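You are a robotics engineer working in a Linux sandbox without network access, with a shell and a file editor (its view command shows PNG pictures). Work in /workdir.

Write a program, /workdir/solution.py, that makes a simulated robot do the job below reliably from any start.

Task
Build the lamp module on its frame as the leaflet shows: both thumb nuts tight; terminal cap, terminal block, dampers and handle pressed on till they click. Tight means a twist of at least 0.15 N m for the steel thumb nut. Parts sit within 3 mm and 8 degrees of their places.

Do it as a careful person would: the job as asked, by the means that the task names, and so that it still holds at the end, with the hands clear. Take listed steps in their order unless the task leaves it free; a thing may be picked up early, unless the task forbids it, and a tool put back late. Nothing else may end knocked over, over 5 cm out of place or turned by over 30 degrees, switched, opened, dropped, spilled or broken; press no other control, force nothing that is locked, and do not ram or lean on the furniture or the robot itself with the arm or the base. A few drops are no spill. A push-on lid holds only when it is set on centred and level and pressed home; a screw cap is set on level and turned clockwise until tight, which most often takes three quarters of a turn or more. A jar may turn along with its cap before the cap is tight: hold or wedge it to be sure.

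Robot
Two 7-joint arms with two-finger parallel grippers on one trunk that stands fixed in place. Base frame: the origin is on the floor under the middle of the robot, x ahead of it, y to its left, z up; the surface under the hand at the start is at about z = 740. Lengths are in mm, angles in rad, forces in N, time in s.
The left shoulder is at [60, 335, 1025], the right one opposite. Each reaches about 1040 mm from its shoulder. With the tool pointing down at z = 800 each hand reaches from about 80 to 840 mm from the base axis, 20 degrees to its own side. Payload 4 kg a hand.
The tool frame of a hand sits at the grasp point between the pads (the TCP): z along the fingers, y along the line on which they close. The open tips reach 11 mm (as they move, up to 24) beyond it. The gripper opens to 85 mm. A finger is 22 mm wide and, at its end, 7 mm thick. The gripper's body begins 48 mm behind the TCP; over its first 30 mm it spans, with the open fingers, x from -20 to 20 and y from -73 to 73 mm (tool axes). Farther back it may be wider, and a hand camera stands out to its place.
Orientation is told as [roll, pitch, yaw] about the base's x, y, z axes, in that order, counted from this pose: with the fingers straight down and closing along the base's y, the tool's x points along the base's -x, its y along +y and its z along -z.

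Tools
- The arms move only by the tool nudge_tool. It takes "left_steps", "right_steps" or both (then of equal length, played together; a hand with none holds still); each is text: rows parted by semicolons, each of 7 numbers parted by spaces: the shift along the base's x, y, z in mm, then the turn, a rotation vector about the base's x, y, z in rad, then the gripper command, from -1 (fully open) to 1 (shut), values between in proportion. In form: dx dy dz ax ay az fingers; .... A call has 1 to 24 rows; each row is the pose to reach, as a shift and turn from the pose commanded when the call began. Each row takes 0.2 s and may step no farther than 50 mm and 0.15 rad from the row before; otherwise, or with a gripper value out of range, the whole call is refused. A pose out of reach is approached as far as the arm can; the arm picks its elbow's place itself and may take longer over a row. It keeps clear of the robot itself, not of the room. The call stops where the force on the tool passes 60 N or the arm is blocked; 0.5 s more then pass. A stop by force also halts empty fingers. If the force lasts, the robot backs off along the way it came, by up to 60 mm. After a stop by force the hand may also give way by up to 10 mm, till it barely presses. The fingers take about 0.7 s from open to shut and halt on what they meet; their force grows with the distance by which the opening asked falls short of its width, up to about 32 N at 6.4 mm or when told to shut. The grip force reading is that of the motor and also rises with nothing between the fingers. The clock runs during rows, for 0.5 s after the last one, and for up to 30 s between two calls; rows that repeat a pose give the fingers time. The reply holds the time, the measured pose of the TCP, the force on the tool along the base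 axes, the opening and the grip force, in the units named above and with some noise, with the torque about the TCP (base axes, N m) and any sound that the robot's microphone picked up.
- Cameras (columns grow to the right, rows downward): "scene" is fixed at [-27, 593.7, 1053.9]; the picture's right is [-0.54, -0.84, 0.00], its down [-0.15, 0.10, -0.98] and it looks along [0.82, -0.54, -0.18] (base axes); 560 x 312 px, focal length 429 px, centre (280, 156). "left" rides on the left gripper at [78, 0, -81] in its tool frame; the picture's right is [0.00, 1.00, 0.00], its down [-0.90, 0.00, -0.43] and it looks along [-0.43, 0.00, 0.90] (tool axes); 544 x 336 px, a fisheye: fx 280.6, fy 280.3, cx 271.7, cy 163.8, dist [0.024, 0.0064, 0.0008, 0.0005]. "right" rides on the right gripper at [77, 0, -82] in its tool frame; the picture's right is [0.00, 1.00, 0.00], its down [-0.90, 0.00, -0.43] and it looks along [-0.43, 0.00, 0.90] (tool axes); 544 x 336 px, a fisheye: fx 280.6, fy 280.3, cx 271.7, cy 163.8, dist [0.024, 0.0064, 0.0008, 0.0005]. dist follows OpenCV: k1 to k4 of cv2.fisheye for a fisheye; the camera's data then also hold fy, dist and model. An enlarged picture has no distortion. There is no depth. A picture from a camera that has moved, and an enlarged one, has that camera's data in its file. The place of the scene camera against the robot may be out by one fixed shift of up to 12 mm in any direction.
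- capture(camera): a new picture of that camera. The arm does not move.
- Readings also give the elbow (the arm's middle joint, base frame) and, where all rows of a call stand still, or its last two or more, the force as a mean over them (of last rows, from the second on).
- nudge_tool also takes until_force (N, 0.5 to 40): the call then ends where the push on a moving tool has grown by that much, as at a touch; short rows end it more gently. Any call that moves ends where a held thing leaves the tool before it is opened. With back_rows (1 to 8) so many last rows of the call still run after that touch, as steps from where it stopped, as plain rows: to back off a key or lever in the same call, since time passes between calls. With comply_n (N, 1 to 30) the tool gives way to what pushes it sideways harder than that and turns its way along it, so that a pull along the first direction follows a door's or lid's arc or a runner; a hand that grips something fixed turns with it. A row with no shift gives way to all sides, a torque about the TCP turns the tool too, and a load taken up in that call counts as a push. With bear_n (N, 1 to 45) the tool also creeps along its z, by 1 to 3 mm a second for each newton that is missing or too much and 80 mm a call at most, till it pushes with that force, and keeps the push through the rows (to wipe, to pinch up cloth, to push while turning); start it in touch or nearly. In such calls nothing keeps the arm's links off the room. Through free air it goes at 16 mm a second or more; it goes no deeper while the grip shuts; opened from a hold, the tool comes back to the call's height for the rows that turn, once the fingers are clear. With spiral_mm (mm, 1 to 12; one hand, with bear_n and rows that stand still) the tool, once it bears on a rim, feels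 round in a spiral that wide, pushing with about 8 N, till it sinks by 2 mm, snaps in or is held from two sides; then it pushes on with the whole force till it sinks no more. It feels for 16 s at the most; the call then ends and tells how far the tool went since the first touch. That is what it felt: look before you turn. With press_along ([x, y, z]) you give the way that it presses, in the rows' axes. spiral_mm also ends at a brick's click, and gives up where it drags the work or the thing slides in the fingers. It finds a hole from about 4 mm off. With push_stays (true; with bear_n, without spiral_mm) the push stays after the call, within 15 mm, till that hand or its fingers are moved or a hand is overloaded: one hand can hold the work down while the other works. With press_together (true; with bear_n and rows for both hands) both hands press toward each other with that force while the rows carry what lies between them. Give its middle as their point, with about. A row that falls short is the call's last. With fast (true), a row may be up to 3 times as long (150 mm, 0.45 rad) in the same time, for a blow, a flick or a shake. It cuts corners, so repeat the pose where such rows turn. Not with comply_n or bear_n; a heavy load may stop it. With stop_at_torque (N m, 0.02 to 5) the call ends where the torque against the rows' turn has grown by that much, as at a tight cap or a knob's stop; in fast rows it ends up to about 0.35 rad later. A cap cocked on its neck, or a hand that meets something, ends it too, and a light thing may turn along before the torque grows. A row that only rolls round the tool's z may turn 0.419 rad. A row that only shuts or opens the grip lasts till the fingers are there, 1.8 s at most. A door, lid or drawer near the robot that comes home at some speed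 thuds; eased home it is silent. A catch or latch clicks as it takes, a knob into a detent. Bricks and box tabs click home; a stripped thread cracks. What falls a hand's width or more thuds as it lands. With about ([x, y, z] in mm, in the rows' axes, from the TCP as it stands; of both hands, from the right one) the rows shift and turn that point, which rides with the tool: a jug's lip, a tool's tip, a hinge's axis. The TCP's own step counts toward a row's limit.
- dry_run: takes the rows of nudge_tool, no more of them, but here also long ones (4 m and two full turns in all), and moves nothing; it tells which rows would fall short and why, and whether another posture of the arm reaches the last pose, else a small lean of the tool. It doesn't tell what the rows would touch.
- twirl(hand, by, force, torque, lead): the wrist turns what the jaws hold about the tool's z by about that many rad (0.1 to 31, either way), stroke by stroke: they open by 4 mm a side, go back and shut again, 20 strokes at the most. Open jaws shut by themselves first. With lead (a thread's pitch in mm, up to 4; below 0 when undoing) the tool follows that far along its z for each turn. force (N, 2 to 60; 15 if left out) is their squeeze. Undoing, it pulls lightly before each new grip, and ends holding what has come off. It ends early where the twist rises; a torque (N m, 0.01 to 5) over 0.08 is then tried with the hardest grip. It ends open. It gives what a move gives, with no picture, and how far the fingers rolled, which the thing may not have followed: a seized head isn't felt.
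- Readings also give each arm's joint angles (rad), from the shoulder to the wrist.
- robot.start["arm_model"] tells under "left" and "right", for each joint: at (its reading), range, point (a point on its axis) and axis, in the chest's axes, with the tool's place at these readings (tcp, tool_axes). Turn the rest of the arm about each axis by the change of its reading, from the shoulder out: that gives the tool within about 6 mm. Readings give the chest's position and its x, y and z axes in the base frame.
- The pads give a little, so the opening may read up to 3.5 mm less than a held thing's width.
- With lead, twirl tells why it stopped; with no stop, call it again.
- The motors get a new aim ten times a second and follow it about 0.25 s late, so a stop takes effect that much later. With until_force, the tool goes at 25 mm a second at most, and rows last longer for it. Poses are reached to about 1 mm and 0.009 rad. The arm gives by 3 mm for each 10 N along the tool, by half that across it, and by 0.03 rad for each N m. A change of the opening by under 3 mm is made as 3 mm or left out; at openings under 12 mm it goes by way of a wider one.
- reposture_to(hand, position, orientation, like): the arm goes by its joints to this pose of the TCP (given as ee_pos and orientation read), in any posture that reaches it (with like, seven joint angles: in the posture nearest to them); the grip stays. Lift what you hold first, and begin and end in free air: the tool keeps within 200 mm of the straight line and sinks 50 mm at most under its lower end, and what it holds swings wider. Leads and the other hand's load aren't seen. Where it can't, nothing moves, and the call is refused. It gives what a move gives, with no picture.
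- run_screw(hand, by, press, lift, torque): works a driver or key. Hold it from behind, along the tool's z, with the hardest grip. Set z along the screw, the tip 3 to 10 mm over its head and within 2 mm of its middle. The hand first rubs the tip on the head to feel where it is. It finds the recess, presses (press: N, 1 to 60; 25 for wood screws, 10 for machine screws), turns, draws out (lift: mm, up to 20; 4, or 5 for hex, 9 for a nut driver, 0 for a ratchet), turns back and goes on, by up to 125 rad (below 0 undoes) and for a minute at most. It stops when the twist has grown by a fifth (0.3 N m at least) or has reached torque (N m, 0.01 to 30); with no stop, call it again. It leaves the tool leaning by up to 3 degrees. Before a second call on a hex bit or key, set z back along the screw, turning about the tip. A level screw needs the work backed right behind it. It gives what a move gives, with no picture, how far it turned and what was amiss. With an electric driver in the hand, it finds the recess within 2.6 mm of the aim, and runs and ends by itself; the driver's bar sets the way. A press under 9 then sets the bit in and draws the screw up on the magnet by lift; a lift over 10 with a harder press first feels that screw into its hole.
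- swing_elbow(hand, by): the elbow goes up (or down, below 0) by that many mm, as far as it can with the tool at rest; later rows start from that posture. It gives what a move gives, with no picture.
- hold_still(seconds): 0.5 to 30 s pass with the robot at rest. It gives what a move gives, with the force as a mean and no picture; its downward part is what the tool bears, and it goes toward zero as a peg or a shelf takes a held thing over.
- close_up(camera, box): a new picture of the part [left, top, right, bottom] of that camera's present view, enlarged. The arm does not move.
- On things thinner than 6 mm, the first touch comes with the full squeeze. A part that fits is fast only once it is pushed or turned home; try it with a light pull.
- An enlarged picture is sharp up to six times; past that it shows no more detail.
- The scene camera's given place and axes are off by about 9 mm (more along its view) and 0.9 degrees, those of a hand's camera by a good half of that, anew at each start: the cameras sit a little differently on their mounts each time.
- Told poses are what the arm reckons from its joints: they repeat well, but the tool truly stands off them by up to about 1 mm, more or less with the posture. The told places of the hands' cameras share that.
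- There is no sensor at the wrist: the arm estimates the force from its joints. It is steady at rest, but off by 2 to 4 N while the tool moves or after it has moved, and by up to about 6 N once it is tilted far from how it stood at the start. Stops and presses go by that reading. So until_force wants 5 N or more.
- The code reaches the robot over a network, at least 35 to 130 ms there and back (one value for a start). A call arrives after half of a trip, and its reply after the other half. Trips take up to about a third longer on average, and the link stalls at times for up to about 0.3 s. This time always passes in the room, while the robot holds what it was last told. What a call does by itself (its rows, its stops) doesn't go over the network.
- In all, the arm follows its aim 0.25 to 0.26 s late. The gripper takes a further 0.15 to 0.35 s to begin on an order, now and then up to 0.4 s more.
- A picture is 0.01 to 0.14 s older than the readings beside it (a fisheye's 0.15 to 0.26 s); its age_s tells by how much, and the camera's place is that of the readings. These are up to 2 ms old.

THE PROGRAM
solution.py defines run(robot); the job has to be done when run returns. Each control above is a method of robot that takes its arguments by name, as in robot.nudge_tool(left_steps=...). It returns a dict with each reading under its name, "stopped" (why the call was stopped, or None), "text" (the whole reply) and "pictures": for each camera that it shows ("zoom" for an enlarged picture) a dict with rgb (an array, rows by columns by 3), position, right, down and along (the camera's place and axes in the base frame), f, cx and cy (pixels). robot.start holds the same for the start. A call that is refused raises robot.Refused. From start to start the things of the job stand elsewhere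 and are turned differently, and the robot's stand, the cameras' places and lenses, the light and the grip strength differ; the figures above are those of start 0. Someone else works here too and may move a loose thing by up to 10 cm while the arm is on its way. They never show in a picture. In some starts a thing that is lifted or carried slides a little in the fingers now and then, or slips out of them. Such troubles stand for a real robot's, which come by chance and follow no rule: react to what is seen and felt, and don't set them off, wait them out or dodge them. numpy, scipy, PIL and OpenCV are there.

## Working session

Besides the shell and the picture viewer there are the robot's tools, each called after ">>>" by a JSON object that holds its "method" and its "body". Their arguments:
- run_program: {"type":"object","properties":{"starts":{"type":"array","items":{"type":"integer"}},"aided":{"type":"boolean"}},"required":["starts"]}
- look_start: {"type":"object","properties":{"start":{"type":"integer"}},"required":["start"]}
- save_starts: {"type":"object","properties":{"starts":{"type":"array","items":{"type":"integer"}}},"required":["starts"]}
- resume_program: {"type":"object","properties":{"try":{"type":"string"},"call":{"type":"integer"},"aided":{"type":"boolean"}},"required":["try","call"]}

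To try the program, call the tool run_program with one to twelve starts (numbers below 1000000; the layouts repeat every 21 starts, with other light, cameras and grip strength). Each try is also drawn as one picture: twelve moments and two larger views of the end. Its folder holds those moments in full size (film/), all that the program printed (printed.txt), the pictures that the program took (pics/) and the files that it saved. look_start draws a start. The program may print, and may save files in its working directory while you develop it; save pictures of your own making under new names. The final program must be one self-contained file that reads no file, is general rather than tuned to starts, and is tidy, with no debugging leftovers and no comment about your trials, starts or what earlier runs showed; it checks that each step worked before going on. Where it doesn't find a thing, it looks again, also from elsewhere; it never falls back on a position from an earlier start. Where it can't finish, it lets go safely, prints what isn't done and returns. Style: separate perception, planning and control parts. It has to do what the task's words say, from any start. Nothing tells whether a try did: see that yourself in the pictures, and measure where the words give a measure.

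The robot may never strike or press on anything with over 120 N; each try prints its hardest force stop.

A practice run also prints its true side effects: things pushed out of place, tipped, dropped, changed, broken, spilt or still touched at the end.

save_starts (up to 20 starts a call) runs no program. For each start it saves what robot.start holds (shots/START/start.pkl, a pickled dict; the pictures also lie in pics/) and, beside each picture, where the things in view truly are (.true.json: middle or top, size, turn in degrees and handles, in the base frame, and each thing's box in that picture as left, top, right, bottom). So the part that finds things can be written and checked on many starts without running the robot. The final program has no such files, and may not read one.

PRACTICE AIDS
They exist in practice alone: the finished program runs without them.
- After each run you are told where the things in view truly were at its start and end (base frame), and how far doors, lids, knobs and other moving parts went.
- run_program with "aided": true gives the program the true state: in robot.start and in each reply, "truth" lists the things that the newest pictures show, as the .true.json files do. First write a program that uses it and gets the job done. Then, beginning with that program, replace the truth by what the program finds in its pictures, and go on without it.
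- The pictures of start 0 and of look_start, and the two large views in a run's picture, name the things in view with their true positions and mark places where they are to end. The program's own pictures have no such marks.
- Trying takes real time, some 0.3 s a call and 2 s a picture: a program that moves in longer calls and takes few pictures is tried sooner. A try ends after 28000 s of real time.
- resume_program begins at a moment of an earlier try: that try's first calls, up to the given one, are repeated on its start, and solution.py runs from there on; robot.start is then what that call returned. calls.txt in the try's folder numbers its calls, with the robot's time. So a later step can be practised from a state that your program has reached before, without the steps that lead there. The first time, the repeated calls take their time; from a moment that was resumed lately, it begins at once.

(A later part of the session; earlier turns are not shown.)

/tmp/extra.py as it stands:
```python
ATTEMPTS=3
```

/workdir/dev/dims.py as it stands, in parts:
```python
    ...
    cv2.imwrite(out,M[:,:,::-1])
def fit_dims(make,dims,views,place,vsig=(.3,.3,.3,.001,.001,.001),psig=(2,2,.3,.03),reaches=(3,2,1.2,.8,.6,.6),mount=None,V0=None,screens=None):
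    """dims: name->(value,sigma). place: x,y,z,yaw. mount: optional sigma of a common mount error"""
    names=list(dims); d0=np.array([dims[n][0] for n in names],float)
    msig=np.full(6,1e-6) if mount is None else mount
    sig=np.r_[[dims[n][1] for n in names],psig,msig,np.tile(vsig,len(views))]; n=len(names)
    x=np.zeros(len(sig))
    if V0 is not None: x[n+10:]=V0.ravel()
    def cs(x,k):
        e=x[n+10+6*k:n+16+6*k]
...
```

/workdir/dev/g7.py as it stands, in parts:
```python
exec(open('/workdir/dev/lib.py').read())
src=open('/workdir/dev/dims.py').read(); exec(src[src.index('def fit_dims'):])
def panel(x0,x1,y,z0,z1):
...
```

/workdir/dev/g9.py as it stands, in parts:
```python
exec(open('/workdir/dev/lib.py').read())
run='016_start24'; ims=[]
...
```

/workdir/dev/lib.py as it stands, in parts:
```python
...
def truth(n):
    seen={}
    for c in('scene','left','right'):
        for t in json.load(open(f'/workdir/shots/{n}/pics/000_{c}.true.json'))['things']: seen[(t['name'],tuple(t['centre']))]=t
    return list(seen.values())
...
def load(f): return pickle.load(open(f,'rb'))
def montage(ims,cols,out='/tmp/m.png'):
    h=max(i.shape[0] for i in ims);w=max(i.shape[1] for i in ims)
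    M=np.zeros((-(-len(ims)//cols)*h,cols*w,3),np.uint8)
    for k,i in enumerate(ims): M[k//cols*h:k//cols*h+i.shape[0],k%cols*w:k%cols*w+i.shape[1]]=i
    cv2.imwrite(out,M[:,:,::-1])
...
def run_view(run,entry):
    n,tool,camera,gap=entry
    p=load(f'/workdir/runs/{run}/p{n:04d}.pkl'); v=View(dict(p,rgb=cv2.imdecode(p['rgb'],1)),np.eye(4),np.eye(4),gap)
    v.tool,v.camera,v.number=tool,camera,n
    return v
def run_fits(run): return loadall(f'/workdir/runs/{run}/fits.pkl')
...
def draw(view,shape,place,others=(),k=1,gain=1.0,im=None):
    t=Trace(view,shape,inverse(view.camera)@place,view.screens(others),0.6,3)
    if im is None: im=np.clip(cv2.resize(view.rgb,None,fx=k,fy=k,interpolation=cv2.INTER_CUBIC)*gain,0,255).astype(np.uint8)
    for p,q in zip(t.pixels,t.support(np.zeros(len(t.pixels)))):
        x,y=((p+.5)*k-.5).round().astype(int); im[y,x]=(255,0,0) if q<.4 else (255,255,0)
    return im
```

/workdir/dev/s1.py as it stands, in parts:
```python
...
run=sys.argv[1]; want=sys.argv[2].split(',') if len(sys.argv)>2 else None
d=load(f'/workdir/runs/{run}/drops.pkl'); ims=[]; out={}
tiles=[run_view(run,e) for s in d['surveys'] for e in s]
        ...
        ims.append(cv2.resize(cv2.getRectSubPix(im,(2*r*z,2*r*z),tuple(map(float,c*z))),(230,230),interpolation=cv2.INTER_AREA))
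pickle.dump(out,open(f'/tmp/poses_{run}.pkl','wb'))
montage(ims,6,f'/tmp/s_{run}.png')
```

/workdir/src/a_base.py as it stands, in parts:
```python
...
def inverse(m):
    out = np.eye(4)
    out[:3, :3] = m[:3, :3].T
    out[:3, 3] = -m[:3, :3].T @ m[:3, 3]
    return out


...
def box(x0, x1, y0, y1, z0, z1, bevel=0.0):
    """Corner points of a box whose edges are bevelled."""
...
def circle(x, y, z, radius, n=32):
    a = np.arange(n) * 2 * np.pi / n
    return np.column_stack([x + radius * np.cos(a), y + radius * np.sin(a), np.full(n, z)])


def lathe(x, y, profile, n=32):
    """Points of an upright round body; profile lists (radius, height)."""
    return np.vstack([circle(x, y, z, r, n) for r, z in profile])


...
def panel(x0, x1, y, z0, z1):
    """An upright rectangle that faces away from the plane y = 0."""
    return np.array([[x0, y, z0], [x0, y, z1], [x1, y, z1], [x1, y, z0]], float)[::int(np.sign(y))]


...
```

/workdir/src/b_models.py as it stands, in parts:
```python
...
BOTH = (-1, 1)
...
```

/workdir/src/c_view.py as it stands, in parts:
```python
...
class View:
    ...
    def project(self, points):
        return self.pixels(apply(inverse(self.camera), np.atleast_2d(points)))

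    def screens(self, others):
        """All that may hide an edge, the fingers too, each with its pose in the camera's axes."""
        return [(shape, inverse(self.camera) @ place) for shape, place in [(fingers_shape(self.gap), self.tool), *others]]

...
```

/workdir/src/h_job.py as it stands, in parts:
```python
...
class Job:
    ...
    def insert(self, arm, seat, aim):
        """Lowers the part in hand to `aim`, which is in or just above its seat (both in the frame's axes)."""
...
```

View /tmp/m.png

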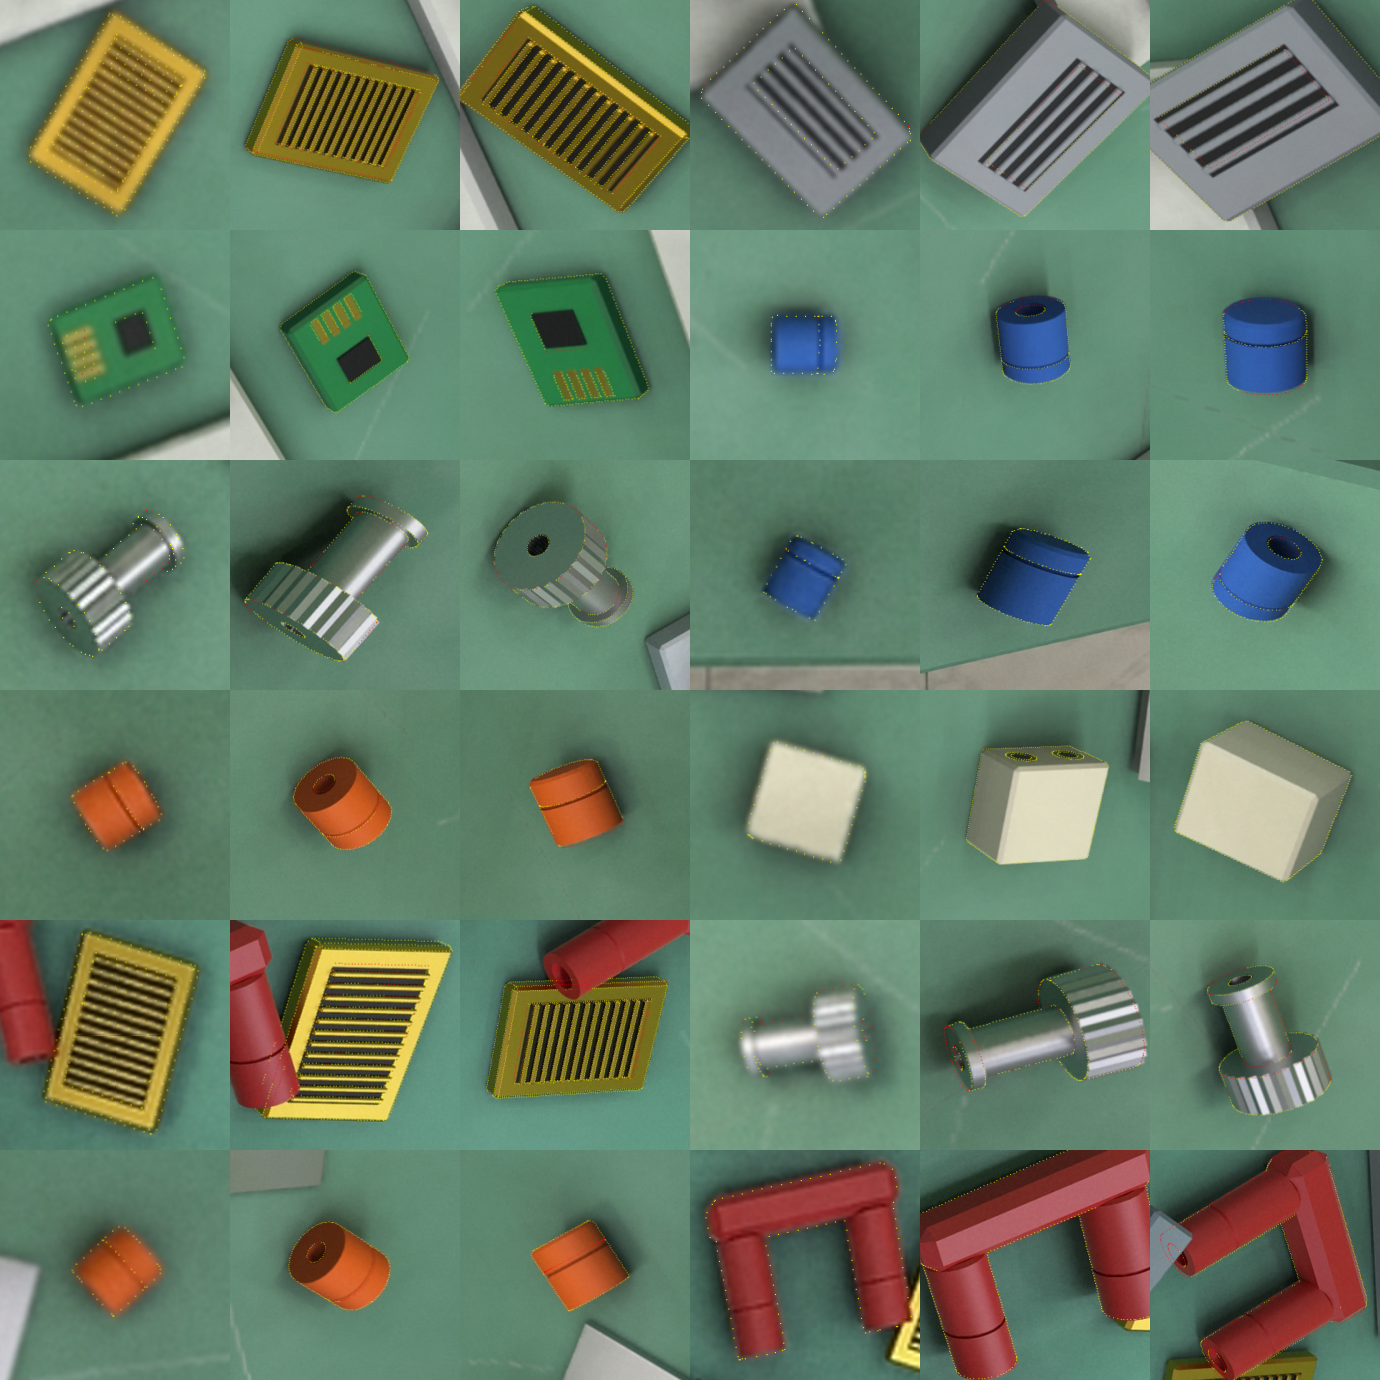

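```bash
cd /workdir && cat > dev/g10.py <<'E'
exec(open('/workdir/dev/lib.py').read())
src=open('/workdir/dev/dims.py').read(); exec(src[src.index('def fit_dims'):])
def gather(name,short,upright_runs=('018_start22','018_start33')):
    views=[];others=[]
    for run in ('019_start50','019_start56'):
        P=load(f'/tmp/poses_{run}.pkl')
        for t,vs in load(f'/workdir/runs/{run}/drops.pkl')['close']:
            key=(t['name'],tuple(t['centre']))
            if name in t['name'] and key in P:
                for e in vs:
                    v=run_view(run,e); M=inverse(P[key]); v.camera=M@v.camera; v.tool=M@v.tool; views.append(v)
    for run in upright_runs:
        fs=[f for f in run_fits(run) if f['shape']==short]
        for f in ((fs[2],) if short in('duct','card','screen') else (fs[0],fs[2])):
            v=run_view(run,f['views'][0]); M=inverse(f['place']); v.camera=M@v.camera; v.tool=M@v.tool; views.append(v)
    return views
def go(name,short,make,dims):
    views=gather(name,short); print(name,len(views))
    sh,cs,V,dd=fit_dims(make,dims,views,[0,0,0,0],psig=[1e-4]*4,vsig=[.5,.5,.8,.004,.004,.01],reaches=(1.5,1.2,.8,.6,.6,.5,.5),screens=lambda k,c: views[k].screens([]))
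    for v,c in zip(views,cs): v.camera=inverse(c)
    out=[]
    for v in (views[0],views[1],views[-1]):
        im=draw(v,sh,np.eye(4),[],2,1.2); p=v.project(sh.points)*2; a=np.maximum(p.min(0)-15,0).astype(int); b=(p.max(0)+15).astype(int); im=im[a[1]:b[1],a[0]:b[0]]
        z=400/max(im.shape[:2]); out.append(cv2.resize(im,None,fx=z,fy=z,interpolation=cv2.INTER_AREA))
    return out
def plug(r,g,gw,bv,bore,h):
    return dict(solids=[lathe(0,0,[(r,0),(r,g)]),lathe(0,0,[(r,g+gw),(r,h-bv),(r-bv,h)])],marks=[circle(0,0,0,bore,20)[::-1]],creases=False)
ims=[]
ims+=go('damper','damper',plug,dict(r=(7.46,.2),g=(11.6,.5),gw=(.3,.15),bv=(.8,.3),bore=(3.2,.3),h=(16,.2)))
ims+=go('cap','cap',plug,dict(r=(7.96,.2),g=(10.3,.5),gw=(.3,.15),bv=(.8,.3),bore=(2.7,.3),h=(16,.2)))
def duct(a,b,h,bv,x,z0,z1): return dict(solids=[box(-a,a,-b,b,0,h,bv)],marks=[panel(-x,x,s*(b+.02),z0,z1) for s in BOTH],creases=False)
ims+=go('duct','duct',duct,dict(a=(22,.05),b=(5.5,.1),h=(32,.3),bv=(.85,.2),x=(15,1),z0=(13,1),z1=(26,1)))
def card(h,bv,cx,cy,c0,c1,p,w,z0,z1): return dict(solids=[box(-11,11,-2.5,2.5,0,h,bv),box(-cx,cx,-cy,cy,c0,c1)],marks=[panel(k*p-w,k*p+w,s*2.55,z0,z1) for k in(-1.5,-.5,.5,1.5) for s in BOTH],creases=False)
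ims+=go('card','card',card,dict(h=(28,.2),bv=(.85,.2),cx=(4.5,.5),cy=(3.2,.3),c0=(13.3,.5),c1=(21.9,.5),p=(3.2,.2),w=(1,.2),z0=(1.5,.5),z1=(7.5,.5)))
montage(ims,3)
E
OMP_NUM_THREADS=1 python3 dev/g10.py
```

```text
damper 11
r=7.49(0.01) g=11.78(0.04) gw=0.11(0.05) bv=0.91(0.07) bore=3.38(0.04) h=16.06(0.06)
place [ 0.  0. -0. -0.] mount [-0. -0. -0. -0. -0. -0.] support [0.88, 0.94, 0.92, 0.92, 0.89, 0.82, 0.94, 0.85, 0.89, 0.83, 0.9]
cap 8
r=7.97(0.01) g=9.58(0.05) gw=0.00(0.06) bv=0.67(0.07) bore=2.89(0.04) h=15.79(0.05)
place [0. 0. 0. 0.] mount [ 0. -0. -0.  0.  0.  0.] support [0.83, 0.91, 0.82, 0.82, 0.83, 0.75, 0.84, 0.73]
duct 4
a=22.06(0.03) b=6.01(0.02) h=31.55(0.06) bv=1.07(0.04) x=15.96(0.03) z0=12.78(0.04) z1=25.57(0.05)
place [-0.  0.  0. -0.] mount [-0.  0.  0.  0. -0. -0.] support [0.84, 0.77, 0.8, 0.84]
card 4
h=27.96(0.07) bv=0.83(0.03) cx=4.41(0.05) cy=3.19(0.01) c0=14.08(0.08) c1=21.87(0.09) p=3.02(0.02) w=0.99(0.02) z0=1.50(0.07) z1=8.62(0.07)
place [-0.  0. -0.  0.] mount [-0. -0.  0.  0.  0. -0.] support [0.92, 0.93, 0.9, 0.86]
```

View /tmp/m.png

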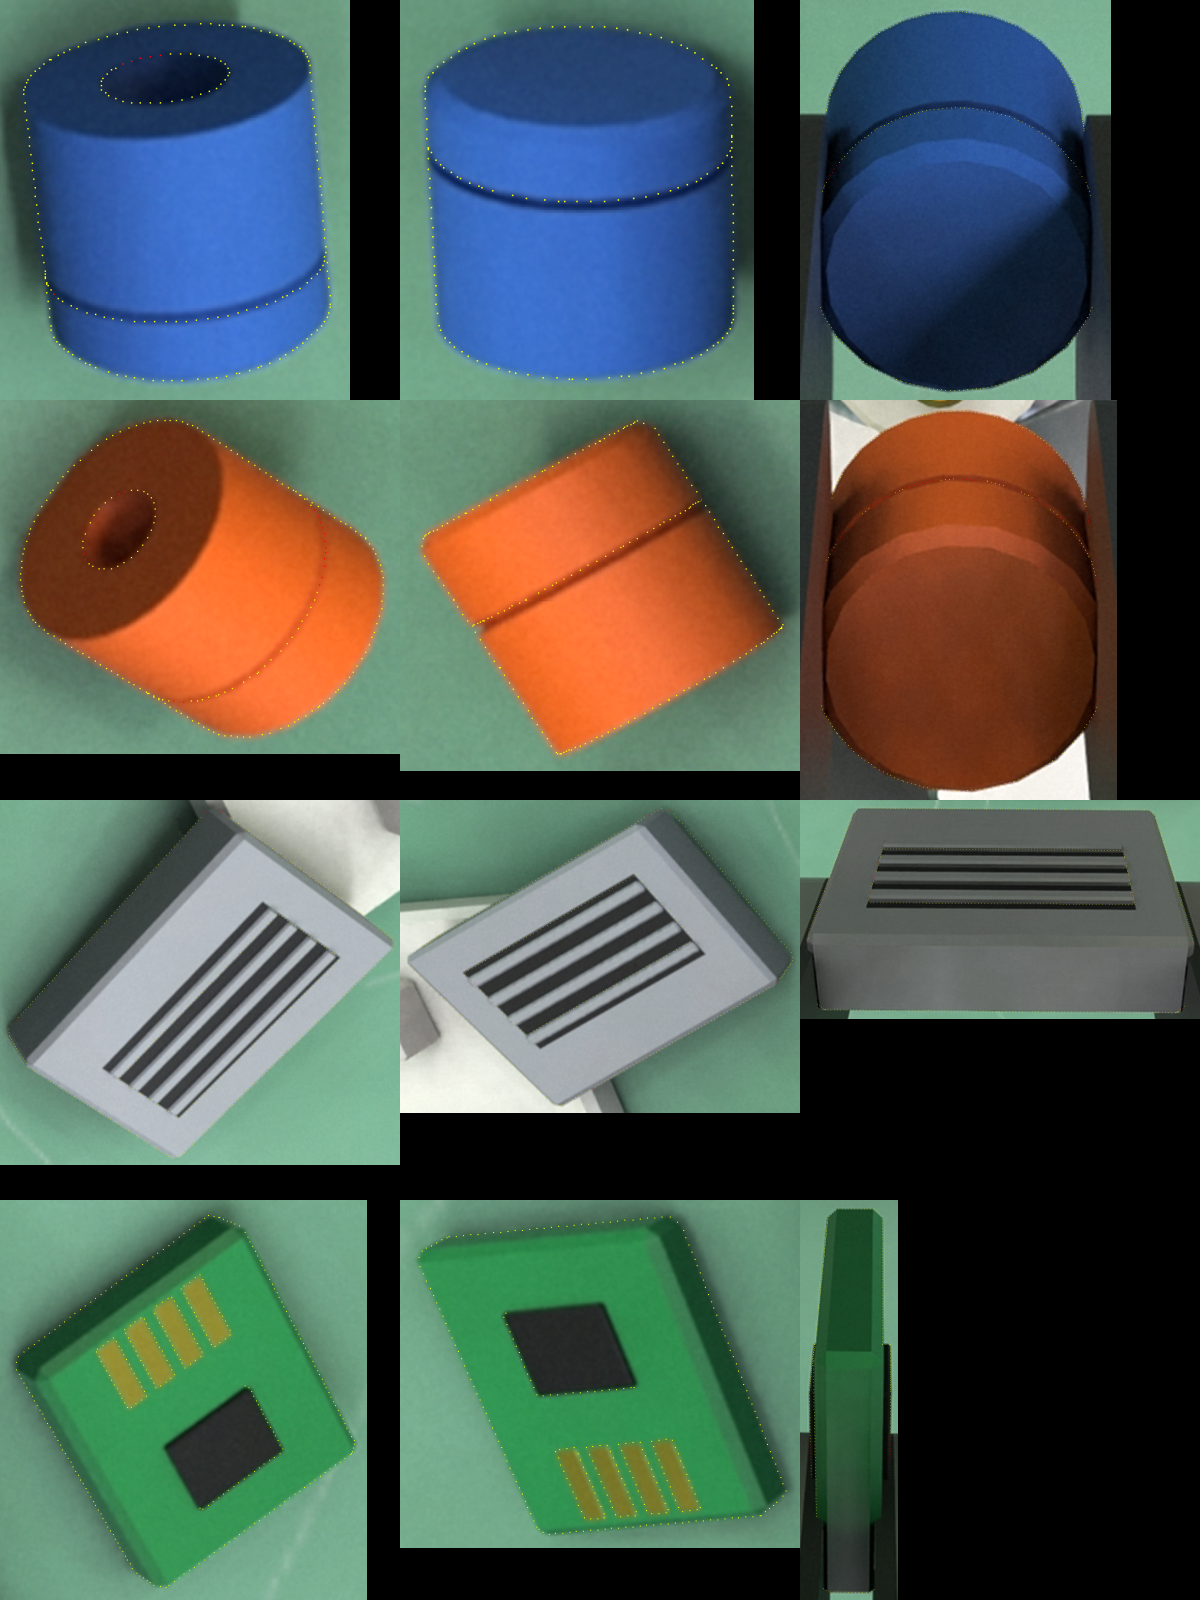

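```bash
cd /workdir && python3 - <<'E'
import sys; sys.path.insert(0,'dev')
from lib import *
print([(t['name'].split()[-1],t['size']) for t in truth(0)])
E
sed -i 's/,marks=\[circle(0,0,0,bore,20)\[::-1\]\],creases=False)/,marks=[circle(0,0,0,bore,20)[::-1]])/; s/g=(11.6,.5),gw=(.3,.15)/g=(11.3,.3),gw=(.55,.1)/; s/g=(10.3,.5),gw=(.3,.15)/g=(9.2,.3),gw=(.6,.1)/' dev/g10.py
sed -i 's/def duct(a,b,h,bv,x,z0,z1)/def duct(a,b,h,bv,x,z0,z1,p)/; s/panel(-x,x,s\*(b+.02),z0,z1)/panel(-x,x,s*p,z0,z1)/; s/b=(5.5,.1),h=(32,.3)/p=(5.8,.3),b=(5.5,.1),h=(32,.05)/' dev/g10.py
sed -i 's/marks=\[panel(-x,x,s\*p,z0,z1) for s in BOTH\],creases=False/marks=[panel(-x,x,s*p,z0,z1) for s in BOTH]/' dev/g10.py
OMP_NUM_THREADS=1 python3 dev/g10.py | grep -v "^place.*xx" | cut -c1-200; python3 -c "
import cv2; im=cv2.imread('/tmp/m.png'); cv2.imwrite('/tmp/m.png',im[:1200])"
```

```text
[('frame', [175.0, 90.0, 38.0]), ('glass', [32.0, 32.0, 10.0]), ('screen', [40.0, 5.0, 28.0]), ('screen', [40.0, 5.0, 28.0]), ('lamp', [52.0, 52.0, 56.0]), ('plate', [92.0, 58.0, 14.0]), ('duct', [44.0, 11.0, 32.0]), ('card', [22.0, 5.0, 28.0]), ('nut', [23.0, 23.0, 30.0]), ('damper', [15.0, 15.0, 16.0]), ('nut', [23.0, 23.0, 30.0]), ('damper', [15.0, 15.0, 16.0]), ('cap', [16.0, 16.0, 16.0]), ('block', [15.0, 24.0, 24.0]), ('handle', [12.0, 46.0, 39.0]), ('holder', [144.0, 70.0, 17.0])]
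damper 11
r=7.49(0.01) g=11.84(0.02) gw=0.04(0.02) bv=-0.00(0.01) bore=3.38(0.04) h=15.33(0.03)
place [ 0.  0. -0. -0.] mount [ 0. -0. -0. -0.  0. -0.] support [0.83, 0.76, 0.74, 0.75, 0.86, 0.67, 0.85, 0.83, 0.81, 0.81, 0.86]
cap 8
r=7.97(0.01) g=9.20(0.03) gw=0.13(0.03) bv=0.01(0.01) bore=2.92(0.04) h=15.48(0.03)
place [-0. -0.  0.  0.] mount [-0. -0. -0.  0.  0.  0.] support [0.8, 0.74, 0.69, 0.74, 0.84, 0.76, 0.85, 0.8]
duct 4
a=22.03(0.03) p=6.11(0.02) b=5.52(0.01) h=31.98(0.04) bv=0.87(0.01) x=15.89(0.03) z0=13.00(0.03) z1=24.97(0.04)
place [ 0.  0.  0. -0.] mount [-0. -0.  0. -0.  0.  0.] support [0.84, 0.75, 0.67, 0.69]
card 4
h=27.96(0.07) bv=0.83(0.03) cx=4.41(0.05) cy=3.19(0.01) c0=14.08(0.08) c1=21.87(0.09) p=3.02(0.02) w=0.99(0.02) z0=1.50(0.07) z1=8.62(0.07)
place [-0.  0. -0.  0.] mount [-0. -0.  0.  0.  0. -0.] support [0.92, 0.93, 0.9, 0.86]
```

View /tmp/m.png

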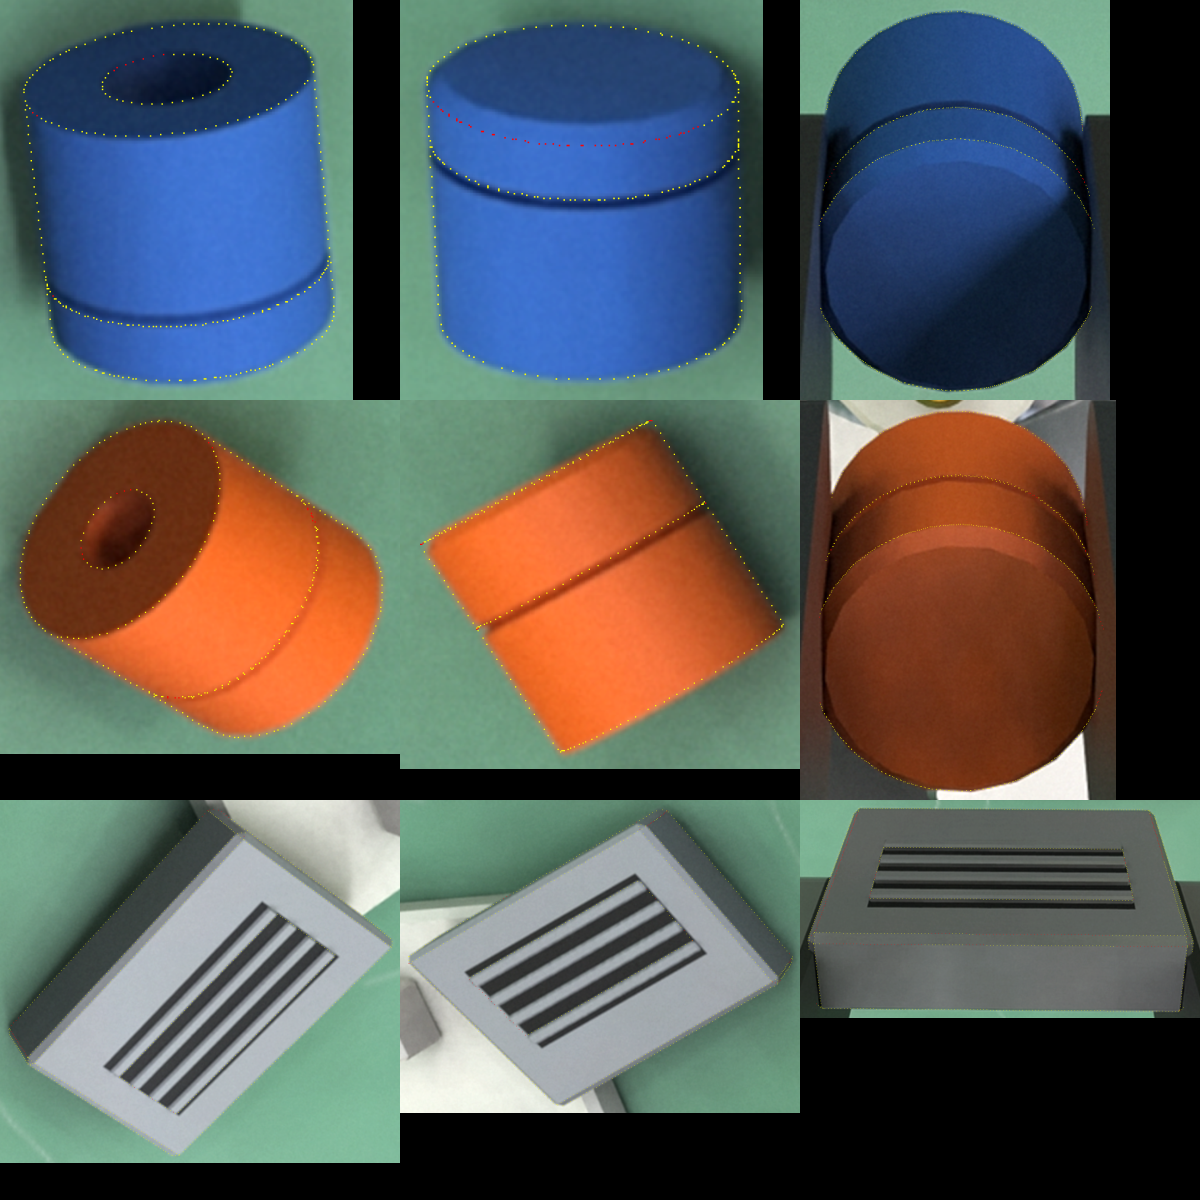

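```bash
cd /workdir && ls && wc -l src/*.py dev/*.py && cat dev/mk.sh dev/build.py
```

```text
dev
pics
runs
shots
solution.py
src
start0
   192 src/a_base.py
   117 src/b_models.py
   132 src/b_parts.py
   191 src/c_view.py
    51 src/d_find.py
   180 src/e_recognise.py
    92 src/e_stray.py
    91 src/e_xmeasure.py
   361 src/f_plan.py
   210 src/g_arm.py
   288 src/h_job.py
    40 dev/ba0.py
    17 dev/ba1.py
     4 dev/build.py
    29 dev/cal1.py
   120 dev/devhooks.py
    27 dev/dfing.py
    16 dev/dframe.py
    26 dev/dframe2.py
    52 dev/dims.py
    37 dev/dparts.py
    27 dev/dparts2.py
    12 dev/dv.py
    10 dev/e1.py
    23 dev/e2.py
    36 dev/e3.py
    44 dev/e4.py
    11 dev/e5.py
    47 dev/explib.py
    11 dev/g1.py
    35 dev/g10.py
     6 dev/g2.py
    35 dev/g3.py
    30 dev/g4.py
    16 dev/g5.py
    23 dev/g6.py
    18 dev/g7.py
    14 dev/g8.py
     8 dev/g9.py
    21 dev/geo.py
    48 dev/lib.py
    11 dev/mont.py
    12 dev/moves.py
    25 dev/p1.py
    11 dev/r1.py
    19 dev/retry.py
    26 dev/s1.py
    32 dev/slides.py
     3 dev/state9.py
     6 dev/sub.py
    26 dev/sum.py
    11 dev/t1.py
    11 dev/tr.py
    89 dev/x1.py
    41 dev/x2.py
    27 dev/x3.py
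    53 dev/x4.py
  3151 total
#!/bin/bash
# mk.sh ["python line"...]: dev build with extra lines appended
cd /workdir; printf '%s\n' "$@" > /tmp/extra.py; python3 dev/build.py dev/devhooks.py /tmp/extra.py && python3 -c "import solution"
"""build.py [extra files...]: concatenates src/*.py (+ dev add-ons) into solution.py"""
import sys,glob
s=''.join(open(f).read() for f in sorted(glob.glob('/workdir/src/*.py'))+sys.argv[1:])
open('/workdir/solution.py','w').write(s); compile(s,'solution.py','exec'); print(len(s.split('\n')),'lines')
```

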